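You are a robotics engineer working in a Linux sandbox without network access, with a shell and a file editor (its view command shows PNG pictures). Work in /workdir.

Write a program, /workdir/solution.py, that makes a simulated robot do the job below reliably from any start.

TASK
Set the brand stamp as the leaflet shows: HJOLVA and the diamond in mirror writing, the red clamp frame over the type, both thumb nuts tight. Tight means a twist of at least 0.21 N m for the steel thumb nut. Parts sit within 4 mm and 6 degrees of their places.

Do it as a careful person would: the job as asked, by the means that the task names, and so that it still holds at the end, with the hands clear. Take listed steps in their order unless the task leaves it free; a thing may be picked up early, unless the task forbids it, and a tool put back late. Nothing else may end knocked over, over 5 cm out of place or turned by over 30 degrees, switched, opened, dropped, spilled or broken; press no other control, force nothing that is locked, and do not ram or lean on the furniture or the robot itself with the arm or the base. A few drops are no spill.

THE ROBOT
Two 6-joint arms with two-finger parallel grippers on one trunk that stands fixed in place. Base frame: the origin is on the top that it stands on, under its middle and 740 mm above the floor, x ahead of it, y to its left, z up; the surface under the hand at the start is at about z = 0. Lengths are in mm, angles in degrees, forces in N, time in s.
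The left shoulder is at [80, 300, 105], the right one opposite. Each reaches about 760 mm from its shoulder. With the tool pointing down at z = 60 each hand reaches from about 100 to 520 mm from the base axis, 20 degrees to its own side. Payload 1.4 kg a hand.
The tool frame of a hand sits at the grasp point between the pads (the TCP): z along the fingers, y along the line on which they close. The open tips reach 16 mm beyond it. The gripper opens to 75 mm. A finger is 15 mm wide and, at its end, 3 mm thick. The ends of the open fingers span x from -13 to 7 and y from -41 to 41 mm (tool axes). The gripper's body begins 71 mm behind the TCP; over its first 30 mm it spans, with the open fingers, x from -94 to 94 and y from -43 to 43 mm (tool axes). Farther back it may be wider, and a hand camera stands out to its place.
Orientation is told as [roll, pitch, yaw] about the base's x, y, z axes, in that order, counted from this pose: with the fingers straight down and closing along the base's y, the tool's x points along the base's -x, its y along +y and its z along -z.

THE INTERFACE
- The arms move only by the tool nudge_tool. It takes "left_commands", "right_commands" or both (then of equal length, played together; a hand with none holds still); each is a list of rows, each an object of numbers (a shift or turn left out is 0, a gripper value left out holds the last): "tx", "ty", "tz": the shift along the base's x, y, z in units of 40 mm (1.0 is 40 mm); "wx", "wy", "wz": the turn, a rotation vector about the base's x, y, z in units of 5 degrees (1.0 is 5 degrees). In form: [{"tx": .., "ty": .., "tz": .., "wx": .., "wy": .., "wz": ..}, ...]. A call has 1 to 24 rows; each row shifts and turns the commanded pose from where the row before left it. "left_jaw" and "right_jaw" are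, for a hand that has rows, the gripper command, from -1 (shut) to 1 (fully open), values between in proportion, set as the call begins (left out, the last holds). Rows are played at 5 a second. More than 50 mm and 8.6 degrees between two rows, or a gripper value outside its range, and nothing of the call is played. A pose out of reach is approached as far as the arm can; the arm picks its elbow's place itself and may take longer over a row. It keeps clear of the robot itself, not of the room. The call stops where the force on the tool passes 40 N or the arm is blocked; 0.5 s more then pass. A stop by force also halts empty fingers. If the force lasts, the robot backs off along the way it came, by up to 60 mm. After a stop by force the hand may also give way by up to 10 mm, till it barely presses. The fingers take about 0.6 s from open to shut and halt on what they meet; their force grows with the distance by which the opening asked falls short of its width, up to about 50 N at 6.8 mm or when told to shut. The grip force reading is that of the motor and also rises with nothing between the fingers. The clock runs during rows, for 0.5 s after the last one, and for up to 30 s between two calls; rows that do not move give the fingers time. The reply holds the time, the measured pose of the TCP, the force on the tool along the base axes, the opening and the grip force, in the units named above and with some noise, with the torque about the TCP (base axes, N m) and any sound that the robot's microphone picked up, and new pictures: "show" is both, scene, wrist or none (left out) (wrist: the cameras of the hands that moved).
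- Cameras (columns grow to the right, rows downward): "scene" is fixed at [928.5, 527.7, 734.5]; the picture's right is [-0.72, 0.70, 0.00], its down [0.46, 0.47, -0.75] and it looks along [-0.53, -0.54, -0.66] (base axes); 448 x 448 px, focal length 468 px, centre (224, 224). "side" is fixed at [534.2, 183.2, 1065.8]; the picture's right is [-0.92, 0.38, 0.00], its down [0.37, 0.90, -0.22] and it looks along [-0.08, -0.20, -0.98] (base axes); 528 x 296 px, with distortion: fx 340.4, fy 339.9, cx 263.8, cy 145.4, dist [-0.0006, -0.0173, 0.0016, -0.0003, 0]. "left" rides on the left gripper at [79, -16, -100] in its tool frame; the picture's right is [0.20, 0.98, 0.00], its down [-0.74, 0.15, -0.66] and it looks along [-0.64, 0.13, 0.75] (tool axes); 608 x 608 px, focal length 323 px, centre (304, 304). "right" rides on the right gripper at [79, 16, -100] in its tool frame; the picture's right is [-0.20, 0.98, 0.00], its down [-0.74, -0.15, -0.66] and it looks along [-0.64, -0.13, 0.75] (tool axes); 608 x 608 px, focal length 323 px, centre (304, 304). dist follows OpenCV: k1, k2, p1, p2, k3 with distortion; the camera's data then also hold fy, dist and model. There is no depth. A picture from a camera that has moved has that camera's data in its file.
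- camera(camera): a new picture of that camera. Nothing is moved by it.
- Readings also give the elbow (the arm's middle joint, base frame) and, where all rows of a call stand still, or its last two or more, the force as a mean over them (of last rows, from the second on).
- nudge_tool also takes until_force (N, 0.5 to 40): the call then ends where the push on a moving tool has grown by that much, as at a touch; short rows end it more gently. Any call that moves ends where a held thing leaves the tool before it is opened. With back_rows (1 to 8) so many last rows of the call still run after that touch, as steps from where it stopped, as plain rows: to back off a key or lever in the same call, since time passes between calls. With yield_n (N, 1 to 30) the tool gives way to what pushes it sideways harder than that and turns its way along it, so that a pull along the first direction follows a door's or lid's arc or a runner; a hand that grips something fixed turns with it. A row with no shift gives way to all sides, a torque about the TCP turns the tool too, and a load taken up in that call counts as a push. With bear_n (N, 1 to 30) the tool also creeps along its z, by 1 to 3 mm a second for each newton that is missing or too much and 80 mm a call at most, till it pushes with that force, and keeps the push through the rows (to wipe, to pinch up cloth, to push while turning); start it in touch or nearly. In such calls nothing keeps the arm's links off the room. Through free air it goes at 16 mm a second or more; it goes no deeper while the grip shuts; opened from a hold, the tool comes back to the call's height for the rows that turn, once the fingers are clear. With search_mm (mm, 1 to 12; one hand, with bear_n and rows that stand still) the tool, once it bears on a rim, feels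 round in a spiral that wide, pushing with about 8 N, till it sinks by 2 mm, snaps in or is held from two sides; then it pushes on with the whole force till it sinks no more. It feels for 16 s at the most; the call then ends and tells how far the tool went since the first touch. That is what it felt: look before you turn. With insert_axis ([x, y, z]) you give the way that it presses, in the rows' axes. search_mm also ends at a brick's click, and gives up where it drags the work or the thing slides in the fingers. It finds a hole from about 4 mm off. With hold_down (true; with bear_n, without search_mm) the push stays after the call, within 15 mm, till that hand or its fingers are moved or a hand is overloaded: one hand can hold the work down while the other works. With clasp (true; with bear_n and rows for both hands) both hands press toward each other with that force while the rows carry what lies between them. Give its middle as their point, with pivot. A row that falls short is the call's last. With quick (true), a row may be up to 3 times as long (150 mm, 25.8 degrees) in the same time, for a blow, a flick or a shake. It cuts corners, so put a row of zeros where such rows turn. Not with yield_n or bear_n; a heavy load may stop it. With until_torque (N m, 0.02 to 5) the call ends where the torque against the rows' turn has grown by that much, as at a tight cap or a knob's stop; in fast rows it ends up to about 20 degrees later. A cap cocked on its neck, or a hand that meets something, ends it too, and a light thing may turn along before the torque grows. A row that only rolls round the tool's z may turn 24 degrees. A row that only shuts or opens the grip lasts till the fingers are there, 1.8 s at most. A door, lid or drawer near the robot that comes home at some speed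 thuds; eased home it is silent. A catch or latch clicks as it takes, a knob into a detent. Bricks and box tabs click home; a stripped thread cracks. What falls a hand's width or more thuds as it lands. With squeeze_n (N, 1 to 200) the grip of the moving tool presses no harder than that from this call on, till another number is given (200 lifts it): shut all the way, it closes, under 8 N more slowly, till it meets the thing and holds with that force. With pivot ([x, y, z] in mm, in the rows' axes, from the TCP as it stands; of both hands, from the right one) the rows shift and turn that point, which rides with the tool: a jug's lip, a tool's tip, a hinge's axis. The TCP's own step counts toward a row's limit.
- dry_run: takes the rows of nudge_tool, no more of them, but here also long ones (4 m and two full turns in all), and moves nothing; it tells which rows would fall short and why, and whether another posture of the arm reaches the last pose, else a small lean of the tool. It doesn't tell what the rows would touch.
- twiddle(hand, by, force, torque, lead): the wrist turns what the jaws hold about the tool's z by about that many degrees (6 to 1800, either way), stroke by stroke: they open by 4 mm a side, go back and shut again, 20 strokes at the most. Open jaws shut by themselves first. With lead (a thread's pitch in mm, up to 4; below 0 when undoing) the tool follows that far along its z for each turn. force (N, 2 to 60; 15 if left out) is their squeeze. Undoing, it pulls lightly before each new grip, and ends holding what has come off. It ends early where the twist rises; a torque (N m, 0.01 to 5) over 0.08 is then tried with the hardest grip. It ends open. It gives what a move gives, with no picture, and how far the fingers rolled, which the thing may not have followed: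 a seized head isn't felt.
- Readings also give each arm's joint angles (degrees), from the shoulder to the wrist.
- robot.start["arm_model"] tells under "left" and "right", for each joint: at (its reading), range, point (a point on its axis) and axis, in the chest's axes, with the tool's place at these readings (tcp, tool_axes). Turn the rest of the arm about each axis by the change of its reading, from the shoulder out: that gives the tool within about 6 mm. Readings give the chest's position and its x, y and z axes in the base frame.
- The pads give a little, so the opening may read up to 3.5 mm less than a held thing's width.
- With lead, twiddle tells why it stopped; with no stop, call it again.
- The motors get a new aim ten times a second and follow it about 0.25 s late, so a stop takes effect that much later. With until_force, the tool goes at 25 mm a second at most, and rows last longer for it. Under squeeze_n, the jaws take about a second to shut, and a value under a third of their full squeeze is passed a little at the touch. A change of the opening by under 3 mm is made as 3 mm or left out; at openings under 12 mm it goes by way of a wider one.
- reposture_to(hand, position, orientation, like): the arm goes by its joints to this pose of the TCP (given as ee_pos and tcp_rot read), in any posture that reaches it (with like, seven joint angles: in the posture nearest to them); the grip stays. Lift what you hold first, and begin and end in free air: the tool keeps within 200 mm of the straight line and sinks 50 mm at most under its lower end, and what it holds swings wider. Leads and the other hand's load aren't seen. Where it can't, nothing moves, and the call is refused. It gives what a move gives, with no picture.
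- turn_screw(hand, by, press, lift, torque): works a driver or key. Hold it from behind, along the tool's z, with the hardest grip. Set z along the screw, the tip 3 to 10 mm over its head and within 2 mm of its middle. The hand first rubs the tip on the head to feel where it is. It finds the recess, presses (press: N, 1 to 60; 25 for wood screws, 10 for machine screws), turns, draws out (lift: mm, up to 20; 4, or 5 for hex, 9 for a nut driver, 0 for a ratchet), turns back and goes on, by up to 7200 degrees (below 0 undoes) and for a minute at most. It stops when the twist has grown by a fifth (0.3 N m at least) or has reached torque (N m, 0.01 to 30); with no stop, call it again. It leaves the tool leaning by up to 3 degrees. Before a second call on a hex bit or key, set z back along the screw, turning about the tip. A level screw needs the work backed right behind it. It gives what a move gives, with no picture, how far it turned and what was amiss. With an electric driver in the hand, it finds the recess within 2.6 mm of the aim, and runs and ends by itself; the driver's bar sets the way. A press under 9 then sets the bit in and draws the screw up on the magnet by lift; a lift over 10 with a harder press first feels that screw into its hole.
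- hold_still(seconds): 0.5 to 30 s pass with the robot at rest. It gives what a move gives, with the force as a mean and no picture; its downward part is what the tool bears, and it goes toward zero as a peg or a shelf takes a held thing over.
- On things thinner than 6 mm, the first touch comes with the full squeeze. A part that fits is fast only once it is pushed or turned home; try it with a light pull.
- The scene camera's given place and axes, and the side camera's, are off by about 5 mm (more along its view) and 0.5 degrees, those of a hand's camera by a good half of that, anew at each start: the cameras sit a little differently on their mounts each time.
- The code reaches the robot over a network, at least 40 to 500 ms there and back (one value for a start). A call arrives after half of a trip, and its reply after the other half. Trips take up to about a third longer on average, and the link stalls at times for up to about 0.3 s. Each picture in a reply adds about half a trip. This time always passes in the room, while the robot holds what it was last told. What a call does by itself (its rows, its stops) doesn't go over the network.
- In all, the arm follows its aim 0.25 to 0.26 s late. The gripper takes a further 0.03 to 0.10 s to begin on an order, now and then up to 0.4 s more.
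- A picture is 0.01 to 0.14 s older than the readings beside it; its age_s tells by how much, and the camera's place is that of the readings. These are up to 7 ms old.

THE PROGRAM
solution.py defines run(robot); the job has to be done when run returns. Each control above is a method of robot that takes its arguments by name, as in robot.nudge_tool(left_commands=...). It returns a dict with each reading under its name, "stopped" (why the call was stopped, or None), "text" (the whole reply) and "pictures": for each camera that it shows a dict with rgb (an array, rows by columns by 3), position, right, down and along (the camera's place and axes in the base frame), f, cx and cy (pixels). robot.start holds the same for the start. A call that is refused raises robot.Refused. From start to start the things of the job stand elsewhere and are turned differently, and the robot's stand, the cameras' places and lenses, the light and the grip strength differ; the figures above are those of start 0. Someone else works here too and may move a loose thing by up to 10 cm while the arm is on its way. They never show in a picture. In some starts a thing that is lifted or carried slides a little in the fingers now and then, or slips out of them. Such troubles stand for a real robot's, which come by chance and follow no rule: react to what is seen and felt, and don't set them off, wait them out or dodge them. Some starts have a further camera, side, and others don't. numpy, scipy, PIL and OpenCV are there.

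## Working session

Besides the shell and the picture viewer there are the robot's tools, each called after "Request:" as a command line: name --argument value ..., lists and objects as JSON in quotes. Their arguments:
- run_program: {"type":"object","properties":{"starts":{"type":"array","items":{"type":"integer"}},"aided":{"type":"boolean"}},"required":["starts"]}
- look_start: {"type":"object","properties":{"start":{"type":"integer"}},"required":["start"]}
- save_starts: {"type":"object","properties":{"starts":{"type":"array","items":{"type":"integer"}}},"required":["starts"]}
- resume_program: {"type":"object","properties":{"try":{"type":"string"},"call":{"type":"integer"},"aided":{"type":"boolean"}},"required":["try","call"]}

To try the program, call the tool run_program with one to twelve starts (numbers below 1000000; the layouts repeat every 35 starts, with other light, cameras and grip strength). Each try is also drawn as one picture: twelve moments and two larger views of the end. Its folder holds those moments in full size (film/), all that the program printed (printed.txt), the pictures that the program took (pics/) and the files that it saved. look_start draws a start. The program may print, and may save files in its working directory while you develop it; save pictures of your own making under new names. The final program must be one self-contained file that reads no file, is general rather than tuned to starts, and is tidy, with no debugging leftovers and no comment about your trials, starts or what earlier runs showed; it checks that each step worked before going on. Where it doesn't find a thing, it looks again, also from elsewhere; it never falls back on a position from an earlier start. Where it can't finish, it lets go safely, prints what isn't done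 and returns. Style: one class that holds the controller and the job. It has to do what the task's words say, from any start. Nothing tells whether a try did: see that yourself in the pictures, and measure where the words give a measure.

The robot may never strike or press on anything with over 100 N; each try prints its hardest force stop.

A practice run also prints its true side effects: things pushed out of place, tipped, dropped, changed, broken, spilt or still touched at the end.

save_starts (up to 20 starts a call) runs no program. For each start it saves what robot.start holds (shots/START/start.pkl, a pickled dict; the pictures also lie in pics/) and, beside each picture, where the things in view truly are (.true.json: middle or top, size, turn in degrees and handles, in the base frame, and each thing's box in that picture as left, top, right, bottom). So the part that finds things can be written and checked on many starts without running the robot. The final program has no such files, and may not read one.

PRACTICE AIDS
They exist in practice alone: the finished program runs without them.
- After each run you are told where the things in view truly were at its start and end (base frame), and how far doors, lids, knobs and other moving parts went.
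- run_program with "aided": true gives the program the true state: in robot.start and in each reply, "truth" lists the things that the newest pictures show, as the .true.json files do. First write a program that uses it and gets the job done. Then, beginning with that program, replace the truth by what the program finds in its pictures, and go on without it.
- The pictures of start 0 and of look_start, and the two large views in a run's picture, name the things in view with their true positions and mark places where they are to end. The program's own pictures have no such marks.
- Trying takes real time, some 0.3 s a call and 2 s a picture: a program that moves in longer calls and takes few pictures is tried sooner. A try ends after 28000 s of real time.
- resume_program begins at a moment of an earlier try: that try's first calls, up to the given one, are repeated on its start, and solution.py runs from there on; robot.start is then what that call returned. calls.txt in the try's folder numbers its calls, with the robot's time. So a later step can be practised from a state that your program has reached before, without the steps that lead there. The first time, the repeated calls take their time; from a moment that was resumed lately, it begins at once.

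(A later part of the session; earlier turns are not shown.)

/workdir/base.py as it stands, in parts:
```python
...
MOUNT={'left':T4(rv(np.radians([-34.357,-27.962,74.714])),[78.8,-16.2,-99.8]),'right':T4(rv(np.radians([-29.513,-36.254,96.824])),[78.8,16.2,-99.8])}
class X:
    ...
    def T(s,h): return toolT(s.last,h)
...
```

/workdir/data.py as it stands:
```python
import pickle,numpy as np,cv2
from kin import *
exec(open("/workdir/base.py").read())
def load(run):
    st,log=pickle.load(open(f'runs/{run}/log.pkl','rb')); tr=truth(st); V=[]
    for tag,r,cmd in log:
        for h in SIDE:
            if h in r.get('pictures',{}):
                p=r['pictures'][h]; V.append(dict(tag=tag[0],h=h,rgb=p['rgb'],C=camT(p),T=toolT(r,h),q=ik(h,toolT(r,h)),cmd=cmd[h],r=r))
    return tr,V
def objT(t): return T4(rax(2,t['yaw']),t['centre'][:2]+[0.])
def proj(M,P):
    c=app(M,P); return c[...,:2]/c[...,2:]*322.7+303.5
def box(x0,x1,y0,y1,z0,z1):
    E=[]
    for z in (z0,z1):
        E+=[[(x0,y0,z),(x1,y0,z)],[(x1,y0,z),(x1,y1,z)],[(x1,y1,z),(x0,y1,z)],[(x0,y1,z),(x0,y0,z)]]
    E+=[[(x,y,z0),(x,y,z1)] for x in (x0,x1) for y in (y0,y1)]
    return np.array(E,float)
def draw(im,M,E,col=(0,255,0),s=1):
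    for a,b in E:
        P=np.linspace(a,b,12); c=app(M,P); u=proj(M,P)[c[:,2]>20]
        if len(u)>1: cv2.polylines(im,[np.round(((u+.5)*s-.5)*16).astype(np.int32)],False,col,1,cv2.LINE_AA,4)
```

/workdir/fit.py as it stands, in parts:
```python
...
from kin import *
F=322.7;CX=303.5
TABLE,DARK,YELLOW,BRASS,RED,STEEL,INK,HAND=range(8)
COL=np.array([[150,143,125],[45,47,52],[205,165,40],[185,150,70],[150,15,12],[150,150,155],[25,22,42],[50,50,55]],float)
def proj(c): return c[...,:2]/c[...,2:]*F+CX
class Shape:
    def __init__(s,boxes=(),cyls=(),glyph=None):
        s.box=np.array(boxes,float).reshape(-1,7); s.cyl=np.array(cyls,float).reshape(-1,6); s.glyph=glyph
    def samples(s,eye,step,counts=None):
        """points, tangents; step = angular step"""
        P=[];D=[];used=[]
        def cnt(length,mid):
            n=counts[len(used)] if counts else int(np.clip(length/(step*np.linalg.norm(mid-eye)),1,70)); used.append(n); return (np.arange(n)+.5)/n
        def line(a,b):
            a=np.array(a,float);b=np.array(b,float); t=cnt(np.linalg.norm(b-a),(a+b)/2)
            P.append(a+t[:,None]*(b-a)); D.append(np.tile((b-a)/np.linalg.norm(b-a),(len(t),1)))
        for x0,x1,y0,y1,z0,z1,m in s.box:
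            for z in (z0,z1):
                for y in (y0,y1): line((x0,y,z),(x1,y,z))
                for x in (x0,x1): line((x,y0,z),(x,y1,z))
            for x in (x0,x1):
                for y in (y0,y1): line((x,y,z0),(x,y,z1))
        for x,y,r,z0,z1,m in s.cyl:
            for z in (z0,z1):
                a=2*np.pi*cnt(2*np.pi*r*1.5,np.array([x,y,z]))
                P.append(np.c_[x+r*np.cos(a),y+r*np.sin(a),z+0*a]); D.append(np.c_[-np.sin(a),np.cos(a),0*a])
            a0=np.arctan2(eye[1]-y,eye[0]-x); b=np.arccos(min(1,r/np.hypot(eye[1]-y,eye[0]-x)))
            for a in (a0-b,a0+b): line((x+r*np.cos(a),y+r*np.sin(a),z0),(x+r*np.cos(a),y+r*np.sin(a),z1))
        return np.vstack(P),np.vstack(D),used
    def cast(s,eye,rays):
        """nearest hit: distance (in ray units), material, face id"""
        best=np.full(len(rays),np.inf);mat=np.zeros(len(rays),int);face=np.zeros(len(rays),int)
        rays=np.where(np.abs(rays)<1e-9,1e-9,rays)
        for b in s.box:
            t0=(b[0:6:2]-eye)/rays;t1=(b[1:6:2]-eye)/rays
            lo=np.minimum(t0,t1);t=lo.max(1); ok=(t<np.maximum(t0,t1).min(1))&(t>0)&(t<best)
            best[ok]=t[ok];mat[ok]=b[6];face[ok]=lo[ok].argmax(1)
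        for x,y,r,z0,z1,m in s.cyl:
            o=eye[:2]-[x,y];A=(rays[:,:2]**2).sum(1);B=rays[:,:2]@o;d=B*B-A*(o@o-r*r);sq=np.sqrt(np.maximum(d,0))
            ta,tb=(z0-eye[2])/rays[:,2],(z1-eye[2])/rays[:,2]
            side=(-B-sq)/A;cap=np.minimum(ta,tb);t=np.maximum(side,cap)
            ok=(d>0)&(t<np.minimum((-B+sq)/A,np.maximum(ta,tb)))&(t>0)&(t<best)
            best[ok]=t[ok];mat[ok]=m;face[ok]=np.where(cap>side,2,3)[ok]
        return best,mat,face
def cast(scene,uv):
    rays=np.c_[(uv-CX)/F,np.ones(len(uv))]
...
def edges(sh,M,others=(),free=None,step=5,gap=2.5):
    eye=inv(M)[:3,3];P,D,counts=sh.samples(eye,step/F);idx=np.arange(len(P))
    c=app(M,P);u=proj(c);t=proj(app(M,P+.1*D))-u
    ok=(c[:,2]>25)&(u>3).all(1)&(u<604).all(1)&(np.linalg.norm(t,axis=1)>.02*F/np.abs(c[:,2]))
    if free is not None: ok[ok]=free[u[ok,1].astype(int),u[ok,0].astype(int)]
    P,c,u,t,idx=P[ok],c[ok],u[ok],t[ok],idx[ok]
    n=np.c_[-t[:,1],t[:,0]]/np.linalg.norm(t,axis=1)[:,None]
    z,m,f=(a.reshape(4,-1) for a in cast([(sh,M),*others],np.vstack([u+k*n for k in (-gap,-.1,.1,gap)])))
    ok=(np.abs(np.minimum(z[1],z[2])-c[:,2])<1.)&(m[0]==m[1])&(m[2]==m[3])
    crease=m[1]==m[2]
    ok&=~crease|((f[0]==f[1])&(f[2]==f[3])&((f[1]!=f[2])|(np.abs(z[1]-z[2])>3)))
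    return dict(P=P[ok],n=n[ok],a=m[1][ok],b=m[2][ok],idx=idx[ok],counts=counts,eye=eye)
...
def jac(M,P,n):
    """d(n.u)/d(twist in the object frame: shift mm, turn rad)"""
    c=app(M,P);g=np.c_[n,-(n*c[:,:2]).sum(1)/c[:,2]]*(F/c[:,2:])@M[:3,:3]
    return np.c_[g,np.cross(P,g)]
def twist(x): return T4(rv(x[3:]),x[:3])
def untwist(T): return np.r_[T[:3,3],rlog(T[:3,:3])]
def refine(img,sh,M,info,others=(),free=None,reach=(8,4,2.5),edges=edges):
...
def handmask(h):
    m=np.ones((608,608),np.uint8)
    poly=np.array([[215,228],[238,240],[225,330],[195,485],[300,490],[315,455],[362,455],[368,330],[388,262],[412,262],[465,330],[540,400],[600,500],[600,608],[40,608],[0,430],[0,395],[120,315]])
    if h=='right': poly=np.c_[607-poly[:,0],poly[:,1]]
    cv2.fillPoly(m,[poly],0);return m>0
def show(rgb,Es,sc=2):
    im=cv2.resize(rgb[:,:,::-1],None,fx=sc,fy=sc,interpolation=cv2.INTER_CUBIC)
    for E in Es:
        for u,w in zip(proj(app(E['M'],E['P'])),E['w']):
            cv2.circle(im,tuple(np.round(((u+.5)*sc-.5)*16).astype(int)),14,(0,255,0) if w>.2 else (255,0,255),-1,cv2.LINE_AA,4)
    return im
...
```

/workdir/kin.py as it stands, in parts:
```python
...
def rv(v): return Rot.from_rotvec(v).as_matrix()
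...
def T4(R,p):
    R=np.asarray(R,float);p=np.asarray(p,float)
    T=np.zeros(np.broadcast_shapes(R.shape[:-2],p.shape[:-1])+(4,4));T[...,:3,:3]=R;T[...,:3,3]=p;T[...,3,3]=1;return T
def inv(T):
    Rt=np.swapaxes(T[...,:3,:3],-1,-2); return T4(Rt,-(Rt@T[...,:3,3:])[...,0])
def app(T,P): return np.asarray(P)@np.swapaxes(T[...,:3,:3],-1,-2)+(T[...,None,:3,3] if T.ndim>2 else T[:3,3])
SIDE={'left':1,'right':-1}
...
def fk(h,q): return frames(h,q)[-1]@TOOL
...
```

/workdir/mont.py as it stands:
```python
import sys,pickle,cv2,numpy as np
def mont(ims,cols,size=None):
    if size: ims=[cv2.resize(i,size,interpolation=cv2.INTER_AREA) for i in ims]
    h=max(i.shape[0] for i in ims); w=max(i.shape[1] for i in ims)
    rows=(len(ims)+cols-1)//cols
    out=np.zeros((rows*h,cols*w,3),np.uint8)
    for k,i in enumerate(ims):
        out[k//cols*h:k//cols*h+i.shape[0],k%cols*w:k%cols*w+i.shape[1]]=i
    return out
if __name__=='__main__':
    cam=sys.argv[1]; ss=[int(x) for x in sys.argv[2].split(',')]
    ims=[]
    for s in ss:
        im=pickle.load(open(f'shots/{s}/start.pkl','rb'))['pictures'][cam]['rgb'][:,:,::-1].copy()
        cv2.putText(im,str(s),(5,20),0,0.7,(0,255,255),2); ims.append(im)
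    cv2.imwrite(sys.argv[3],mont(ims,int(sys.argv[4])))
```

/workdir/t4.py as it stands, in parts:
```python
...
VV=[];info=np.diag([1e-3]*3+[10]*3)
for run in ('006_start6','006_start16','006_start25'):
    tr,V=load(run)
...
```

```bash
cd /workdir; cat > prep.py <<'E'
from data import *
from fit import *
from mont import mont
from scipy.optimize import least_squares
np.set_printoptions(precision=2,suppress=True,linewidth=170)
NAMES=['diamond','a','v','l','o','j','h'];WID=dict(zip(NAMES,(18,29,26,22,28,20,25)))
def balance(rgb,C,free):
    uv=np.mgrid[4:608:8,4:608:8].reshape(2,-1).T;d=np.c_[(uv-CX)/F,np.ones(len(uv))]@C[:3,:3].T
    p=C[:3,3]-d*C[2,3]/np.minimum(d[:,2:],-1e-3);ok=free[uv[:,1],uv[:,0]]&(p[:,0]>0)&(p[:,0]<530)&(np.abs(p[:,1])<500)
    px=rgb[uv[ok,1],uv[ok,0]].astype(float);px=px[px.min(1)>.75*np.percentile(px.min(1),80)]
    return cv2.GaussianBlur(rgb.astype(np.float32),(0,0),.6)*(COL[0]/np.median(px,0)).astype(np.float32)
def coarse(img,sh,M,free,rng=6,n=17,blur=3,step=8,roll=True):
    E=edges(sh,M,(),free,step=step,gap=1);k=E['a']!=E['b'];E={n:E[n][k] for n in 'Pnab'}
    if k.sum()<10: return M
    sm=cv2.GaussianBlur(img,(0,0),blur);gx,gy=cv2.Sobel(sm,-1,1,0)/8,cv2.Sobel(sm,-1,0,1)/8
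    d=COL[E['b']]-COL[E['a']];d/=np.linalg.norm(d,axis=1)[:,None]
    a=np.linspace(-rng,rng,n);W=np.radians(np.stack(np.meshgrid(a,a,a if roll else [0]),-1).reshape(-1,3))
    u=proj(app(M,E['P'])@rv(W).transpose(0,2,1)).astype(np.float32)
    g=[(cv2.remap(a,u[...,0],u[...,1],cv2.INTER_LINEAR)*d).sum(-1) for a in (gx,gy)]
    sc=np.tanh((g[0]*E['n'][:,0]+g[1]*E['n'][:,1])/10).mean(1)
    return T4(rv(W[sc.argmax()]),[0,0,0])@M
RUNS=('006_start6','006_start16','006_start25')
def camof(h,q,x): return fk(h,q+x[:6])@MOUNT[h]@twist(x[6:12]*[1,1,1,.0175,.0175,.0175])
E
cat > t6.py <<'E'
from prep import *
CF=pickle.load(open('chasefits.pkl','rb'));ALL={}
for run in RUNS:
    tr,V=load(run)
    for h in SIDE:
        W=[v for v in CF if v['run']==run and v['h']==h]
        def res(x):
            return np.r_[np.ravel([np.linalg.cholesky(v['H']).T@untwist(inv(inv(camof(h,v['q'],x))@v['O'])@v['M'])/20 for v in W]),x/np.r_[[3]*6,2,2,2,.3,.3,.3]]
        x=least_squares(res,np.zeros(12),loss='soft_l1').x;print(run,h,x)
        for v in V:
            if v['h']==h: v['C1']=camof(h,v['q'],x);v['x']=x
    for v in V: v['free']=handmask(v['h']);v['img']=balance(v['rgb'],v['C1'],v['free']).clip(0,255).astype(np.uint8);del v['rgb'],v['r']
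    ALL[run]=(tr,V)
pickle.dump(ALL,open('all.pkl','wb'))
E
python3 t6.py; cat > t7.py <<'E'
from prep import *
ALL=pickle.load(open('all.pkl','rb'))
def block(g,i):
    fy,fh,by,bt=g[:4];w=g[4+i]/2
    return Shape([(-w,w,-fy,fy,0,fh,BRASS),(-w,w,-by,by,fh,bt,BRASS)])
g=np.r_[17,8,13.5,34,list(WID.values())].astype(float);K=len(g);S=[]
for run,(tr,V) in ALL.items():
    for v in V:
        for i,n in enumerate(NAMES):
            M=inv(v['C1'])@objT(tr[n]);c=app(M,np.array([0,0,18.]));u=proj(c)
            if 50<c[2] and np.linalg.norm(c)<230 and 60<u[0]<548 and 50<u[1]<200:
                img=v['img'].astype(np.float32);M=coarse(img,block(g,i),M,v['free'],4,25,2,4,False);S.append(dict(v=v,i=i,M=M,M0=M))
print(len(S))
info=np.diag([3,3,3,3e4,3e4,3e4])
for it in range(8):
    Hs=np.eye(K)*.1;b=np.zeros(K)
    for s in S:
        v=s['v'];i=s['i'];E=refine(v['img'].astype(np.float32),block(g,i),s['M'],info,(),v['free'],(8,5,3) if it<2 else (3.5,));s['M']=E['M'];s['E']=E
        def res(g): return ((E['u']-proj(app(s['M'],block(g,i).samples(E['eye'],0,E['counts'])[0][E['idx']])))*E['n']).sum(1)
        r=res(g);Jg=np.array([(r-res(g+d))/.01 for d in np.eye(K)*.01]).T;Jp=jac(s['M'],E['P'],E['n']);w=E['amp']**2/(E['amp']**2+400)/(1+(r/1.5)**2)
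        Jg=Jg-Jp@np.linalg.solve((Jp.T*w)@Jp+info*.001,(Jp.T*w)@Jg);Hs+=(Jg.T*w)@Jg;b+=Jg.T@(w*r)
    Hs[4:,4:]+=1e5;g=g+1.5*np.linalg.solve(Hs,b);print(g,np.mean([s['E']['w'].mean() for s in S]))
X,Y=np.meshgrid(np.arange(-18,18,.125),np.arange(18,-18,-.125));out=[]
for i in range(7):
    acc=[]
    for s in S:
        e=inv(s['M'])[:3,3]-[0,0,35]
        if s['i']==i and s['E']['w'].mean()>.25 and e[2]/np.linalg.norm(e)>.6:
            u=proj(app(s['M'],np.stack([X,Y,X*0+g[3]+.7],-1))).astype(np.float32);acc.append(cv2.remap(s['v']['img'],u[...,0],u[...,1],cv2.INTER_CUBIC))
    print(len(acc));out.append(np.median(acc,0).astype(np.uint8)[:,:,::-1])
for s in S[::7][:11]:
    u=proj(app(s['M'],np.array([0,0,18.]))).astype(int)*2;im=show(s['v']['img'],[s['E']],2);im=cv2.copyMakeBorder(im,144,144,144,144,0);out.append(im[u[1]:u[1]+288,u[0]:u[0]+288])
cv2.imwrite('v/a.png',mont(out,6))
E
time python3 t7.py
```

```text
006_start6 left [ 1.24  1.02 -0.32  1.01 -1.32 -1.61 -2.04 -0.61  3.07  0.07 -0.08  0.  ]
006_start6 right [-0.46  0.59 -0.07 -0.89  1.66  2.07 -0.1   1.66 -1.87 -0.29 -0.03  0.01]
006_start16 left [ 0.01  0.55 -0.11  0.02  0.3  -1.95  2.88  2.24  3.82 -0.09  0.24  0.02]
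006_start16 right [-0.39  0.36  0.12 -0.03  1.08 -1.73  2.19  2.9   1.93 -0.19  0.12 -0.01]
006_start25 left [ 1.92  2.68 -1.75  2.65 -1.85  6.31 -3.65 -2.73  0.67  0.04 -0.21  0.  ]
006_start25 right [-0.92  0.56  0.4   0.74  1.03 -2.25  0.11 -0.56  1.23  0.22 -0.05 -0.08]
92
[17.06  7.79 13.05 34.4  17.85 29.36 26.03 21.57 28.24 20.07 24.89] 0.11539145973226016
[17.16  7.44 13.   34.27 17.94 29.22 26.09 21.7  27.99 20.01 25.05] 0.13051564140358965
[17.21  7.31 12.97 34.24 17.92 29.1  26.11 21.77 28.03 19.96 25.1 ] 0.1445818241137822
[17.23  7.29 12.98 34.24 17.94 29.06 26.12 21.8  28.02 19.94 25.11] 0.1488045790670742
[17.23  7.27 12.97 34.27 17.94 29.05 26.14 21.82 28.01 19.9  25.14] 0.1519763769915744
[17.24  7.27 12.98 34.26 17.96 29.04 26.15 21.84 28.03 19.9  25.09] 0.1551641605039656
[17.23  7.27 12.97 34.26 17.94 29.05 26.16 21.86 28.02 19.89 25.08] 0.15819923603257618
[17.24  7.29 12.98 34.27 17.96 29.04 26.16 21.88 27.99 19.88 25.1 ] 0.16207467091264408
0
numpy/_core/fromnumeric.py:3860: RuntimeWarning: Mean of empty slice.
  return _methods._mean(a, axis=axis, dtype=dtype,
numpy/_core/_methods.py:144: RuntimeWarning: invalid value encountered in scalar divide
  ret = ret.dtype.type(ret / rcount)
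/workdir/t7.py:30: RuntimeWarning: invalid value encountered in cast
  print(len(acc));out.append(np.median(acc,0).astype(np.uint8)[:,:,::-1])
Traceback (most recent call last):
  File "/workdir/t7.py", line 30, in <module>
    print(len(acc));out.append(np.median(acc,0).astype(np.uint8)[:,:,::-1])
                               ~~~~~~~~~~~~~~~~~~~~~~~~~~~~~~~~~^^^^^^^^^^
IndexError: invalid index to scalar variable.

real	0m6.636s
user	0m6.553s
sys	0m0.284s
```

View /workdir/v/a.png

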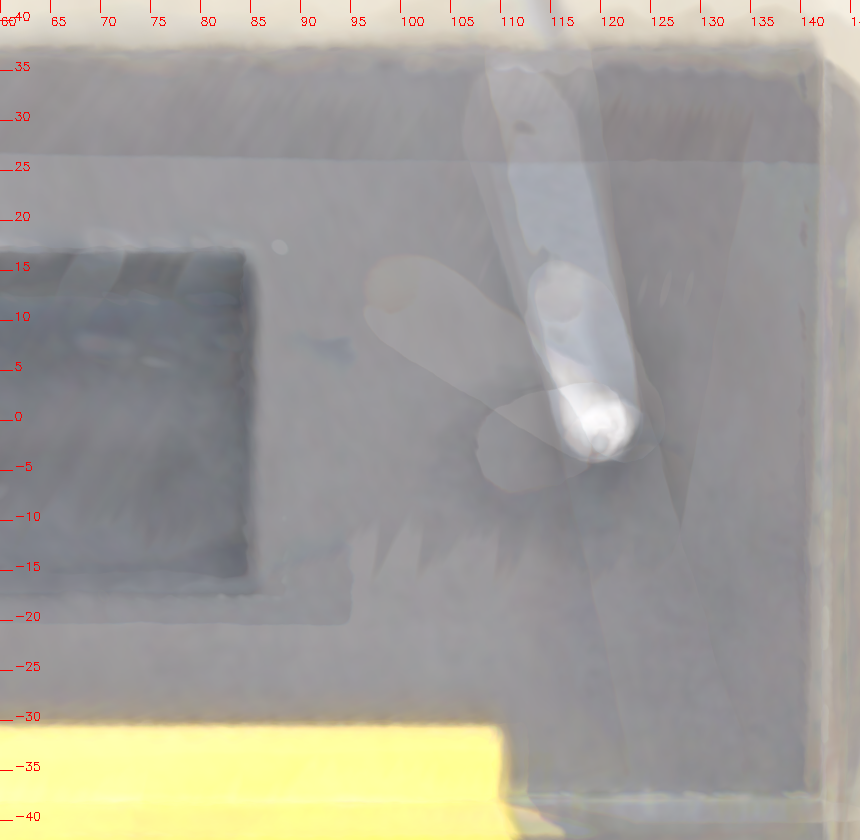

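```bash
cd /workdir; rm -f v/a.png; sed -i "s/s\['E'\]\['w'\].mean()>.25/s['E']['w'].mean()>.1/; s/info=np.diag(\[3,3,3,3e4,3e4,3e4\])/info=np.diag([.1,.1,.1,3e3,3e3,3e3])/" t7.py; python3 t7.py | tail -9
```

```text
[17.13  7.63 13.08 34.38 17.97 29.23 26.11 21.74 27.91 19.97 25.07] 0.2052125774897534
[17.13  7.62 13.07 34.36 17.96 29.22 26.07 21.78 27.92 19.98 25.06] 0.20585921625983108
10
9
10
6
5
11
6
```

View /workdir/v/a.png

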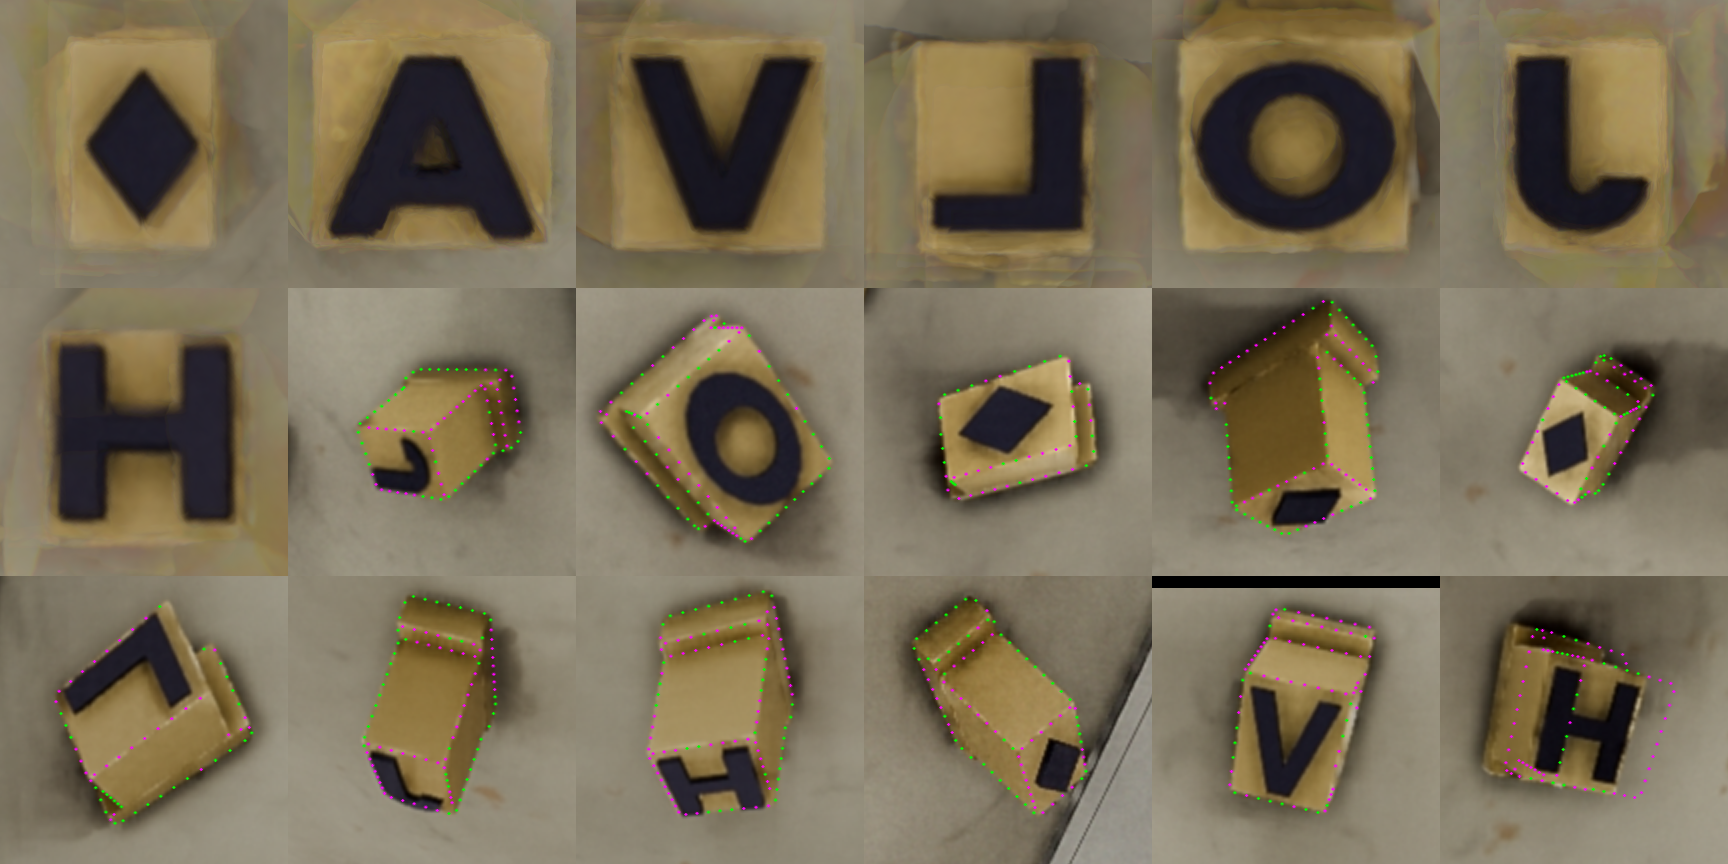

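```bash
cd /workdir; python3 - <<'E'
s=open('fit.py').read()
s=s.replace("s.glyph=glyph\n","""s.glyph=[np.array(l,float) for l in glyph or ()]
        if glyph:
            s.ink=np.zeros((641,641),np.uint8); cv2.fillPoly(s.ink,[np.round((l*20+320)*16).astype(np.int32) for l in s.glyph],1,shift=4)
""",1)
s=s.replace("        return np.vstack(P),np.vstack(D),used","""        for l in s.glyph:
            for a,b in zip(l,np.roll(l,-1,0)):
                for z in (GZ0,GZ1): line((*a,z),(*b,z))
        return np.vstack(P),np.vstack(D),used""")
s=s.replace("        return best,mat,face\ndef cast","""        for z in (GZ0+.01,GZ1) if s.glyph else ():
            t=(z-eye[2])/rays[:,2];p=np.clip(np.round((eye[:2]+t[:,None]*rays[:,:2])*20+320),0,640).astype(int)
            ok=(s.ink[p[:,1],p[:,0]]>0)&(t>0)&(t<best);best[ok]=t[ok];mat[ok]=INK;face[ok]=2
        return best,mat,face
def cast""")
s=s.replace("F=322.7;","GZ0,GZ1=34.5,36.;F=322.7;").replace("(-gap,-.1,.1,gap)","(-gap,-.25,.25,gap)").replace("-c[:,2])<1.)","-c[:,2])<1.5)")
open('fit.py','w').write(s)
E
cat > t8.py <<'E'
from prep import *
ALL=pickle.load(open('all.pkl','rb'))
def ell(cx,cy,a,b,t0=0,t1=360,n=20,end=False): t=np.radians(np.linspace(t0,t1,n,endpoint=end));return [(cx+a*np.cos(x),cy+b*np.sin(x)) for x in t]
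def mir(l): return l+[(-x,y) for x,y in l[::-1] if x!=0]
G={'diamond':([6.9,9.6],lambda a,b:[[(a,0),(0,b),(-a,0),(0,-b)]]),
'a':([3.6,10.8,12.8,10.9,7.1,5.4,7.6,3.3,2.8,3.2],lambda a,t,b,bo,c,d,e,f,g,h:[mir([(a,t),(b,-bo),(c,-bo),(d,-e)]),[(0,f),(g,-h),(-g,-h)]]),
'v':([5.6,10.8,11.2,3.2,10.8,4.],lambda a,t,b,c,bo,d:[mir([(0,-d),(a,t),(b,t),(c,-bo)])]),
'l':([3.,9.2,10.8,10.8,9.2,6.4],lambda a,b,t,bo,c,d:[[(a,t),(b,t),(b,-bo),(-c,-bo),(-c,-d),(a,-d)]]),
'o':([12.2,10.5,5.8,6.3],lambda a,b,c,d:[ell(0,0,a,b),ell(0,0,c,d,n=14)]),
'j':([8.3,2.1,10.8,4.3,8.,10.9,2.,6.2,0.],lambda a,b,t,m,c,bo,d,e,x:[[(-b,t),(-a,t)]+ell((c-a)/2,-m+x,(a+c)/2,bo-m+x,180,360,9,True)+ell((d-b)/2,-m+x,(b+d)/2,e-m+x,360,180,5,True)]),
'h':([4.8,10.7,10.8,2.2,2.2],lambda a,b,t,c,d:[mir([(a,c),(a,t),(b,t),(b,-t),(a,-t),(a,-d)])])}
def block(n,g): w=WID[n]/2;return Shape([(-w,w,-17,17,0,7.8,BRASS),(-w,w,-13,13,7.8,34.5,BRASS)],glyph=G[n][1](*g))
def frame(n,g):
    wl,ww,hx,hr,W,H=g
    return Shape([(-136,136,ww,W,0,H,RED),(-136,136,-W,-ww,0,H,RED),(-136,-wl,-ww,ww,0,H,RED),(wl,136,-ww,ww,0,H,RED)],[(k*hx,0,hr,H,H+.02,DARK) for k in (-1,1)])
def nut(n,g): return Shape(cyls=[(0,0,14,0,g[1],STEEL),(0,0,g[0],g[1],g[1]+.02,DARK)])
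G['frame']=([85.5,13.6,120,4.6,27,9],);G['nut1']=([4.5,12.],)
out=[]
for n in NAMES+['frame','nut1']:
    mk={'frame':frame,'nut1':nut}.get(n,block);g=np.array(G[n][0],float);K=len(g);S=[]
    for run,(tr,V) in ALL.items():
      for m in ([n,'nut2'] if n=='nut1' else [n]):
        for v in V:
            M=inv(v['C1'])@objT(tr[m]);c=app(M,np.array([0,0,12.]));u=proj(c)
            if 50<c[2] and np.linalg.norm(c)<(300 if n=='frame' else 230) and 60<u[0]<548 and 50<u[1]<200:
                img=v['img'].astype(np.float32);M=coarse(img,mk(n,g),M,v['free'],5,21 if n=='frame' else 31,2,4,n=='frame');S.append(dict(v=v,M=M))
    info=np.diag([.1,.1,.1,3e3,3e3,3e3])*(.1 if n=='frame' else 1)
    for it in range(8):
        Hs=np.eye(K)*2;b=np.zeros(K);sh=mk(n,g)
        for s in S:
            v=s['v'];E=refine(v['img'].astype(np.float32),sh,s['M'],info,(),v['free'],(8,5,3) if it<2 else (3.5,));s['E']=E
            if E is None: continue
            s['M']=E['M']
            if it>1 and E['w'].mean()<.2: continue
            def res(g): return ((E['u']-proj(app(s['M'],mk(n,g).samples(E['eye'],0,E['counts'])[0][E['idx']])))*E['n']).sum(1)
            r=res(g);Jg=np.array([(r-res(g+d))/.01 for d in np.eye(K)*.01]).T;Jp=jac(s['M'],E['P'],E['n']);w=E['amp']**2/(E['amp']**2+400)/(1+(r/1.5)**2)
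            Jg=Jg-Jp@np.linalg.solve((Jp.T*w)@Jp+info*.01,(Jp.T*w)@Jg);Hs+=(Jg.T*w)@Jg;b+=Jg.T@(w*r)
        g=g+np.linalg.solve(Hs,b)
    S=[s for s in S if s['E'] is not None];print(n,len(S),g,np.round([s['E']['w'].mean() for s in S],2))
    S.sort(key=lambda s:np.linalg.norm(s['M'][:3,3]))
    for s in S[:{'frame':4,'nut1':7}.get(n,1)]:
        u=np.clip(proj(app(s['M'],np.array([{'frame':100*np.sign(inv(s['M'])[0,3])}.get(n,0),0,12.]))).astype(int),0,607)*2;im=show(s['v']['img'],[s['E']],2);im=cv2.copyMakeBorder(im,144,144,144,144,0);out.append(im[u[1]:u[1]+288,u[0]:u[0]+288])
cv2.imwrite('v/a.png',mont(out,6))
E
rm -f v/a.png; time python3 t8.py
```

```text
diamond 16 [7.14 9.7 ] [0.32 0.32 0.27 0.33 0.31 0.23 0.31 0.27 0.28 0.34 0.31 0.32 0.34 0.36 0.38 0.34]
a 15 [ 3.4  10.62 12.8  10.78  6.6   4.9   7.02  4.35  3.13  2.78] [0.34 0.41 0.46 0.31 0.41 0.31 0.33 0.35 0.37 0.29 0.3  0.3  0.48 0.42 0.35]
v 17 [ 5.3  10.64 11.22  3.21 10.6   3.89] [0.39 0.33 0.3  0.34 0.36 0.33 0.3  0.32 0.32 0.4  0.4  0.35 0.39 0.39 0.4  0.41 0.43]
l 10 [ 3.23  9.12 10.6  10.63  9.08  6.16] [0.36 0.35 0.4  0.42 0.38 0.39 0.36 0.42 0.28 0.37]
o 7 [12.24 10.66  6.07  6.49] [0.36 0.34 0.38 0.35 0.29 0.45 0.44]
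j 18 [ 8.32  2.07 10.46  4.34  8.   10.85  2.24  6.27 -0.04] [0.31 0.29 0.34 0.36 0.32 0.41 0.29 0.3  0.39 0.36 0.38 0.37 0.59 0.31 0.38 0.44 0.39 0.33]
h 11 [ 4.9  10.75 10.73  2.45  2.24] [0.31 0.38 0.3  0.34 0.36 0.39 0.38 0.44 0.34 0.41 0.42]
frame 15 [ 86.29  13.85 120.34   4.63  26.57   8.39] [0.34 0.29 0.17 0.25 0.35 0.62 0.56 0.34 0.25 0.61 0.57 0.41 0.25 0.3  0.29]
nut1 6 [ 4.4  13.12] [0.44 0.16 0.15 0.61 0.2  0.5 ]
real	0m13.566s
user	0m13.158s
sys	0m0.937s
```

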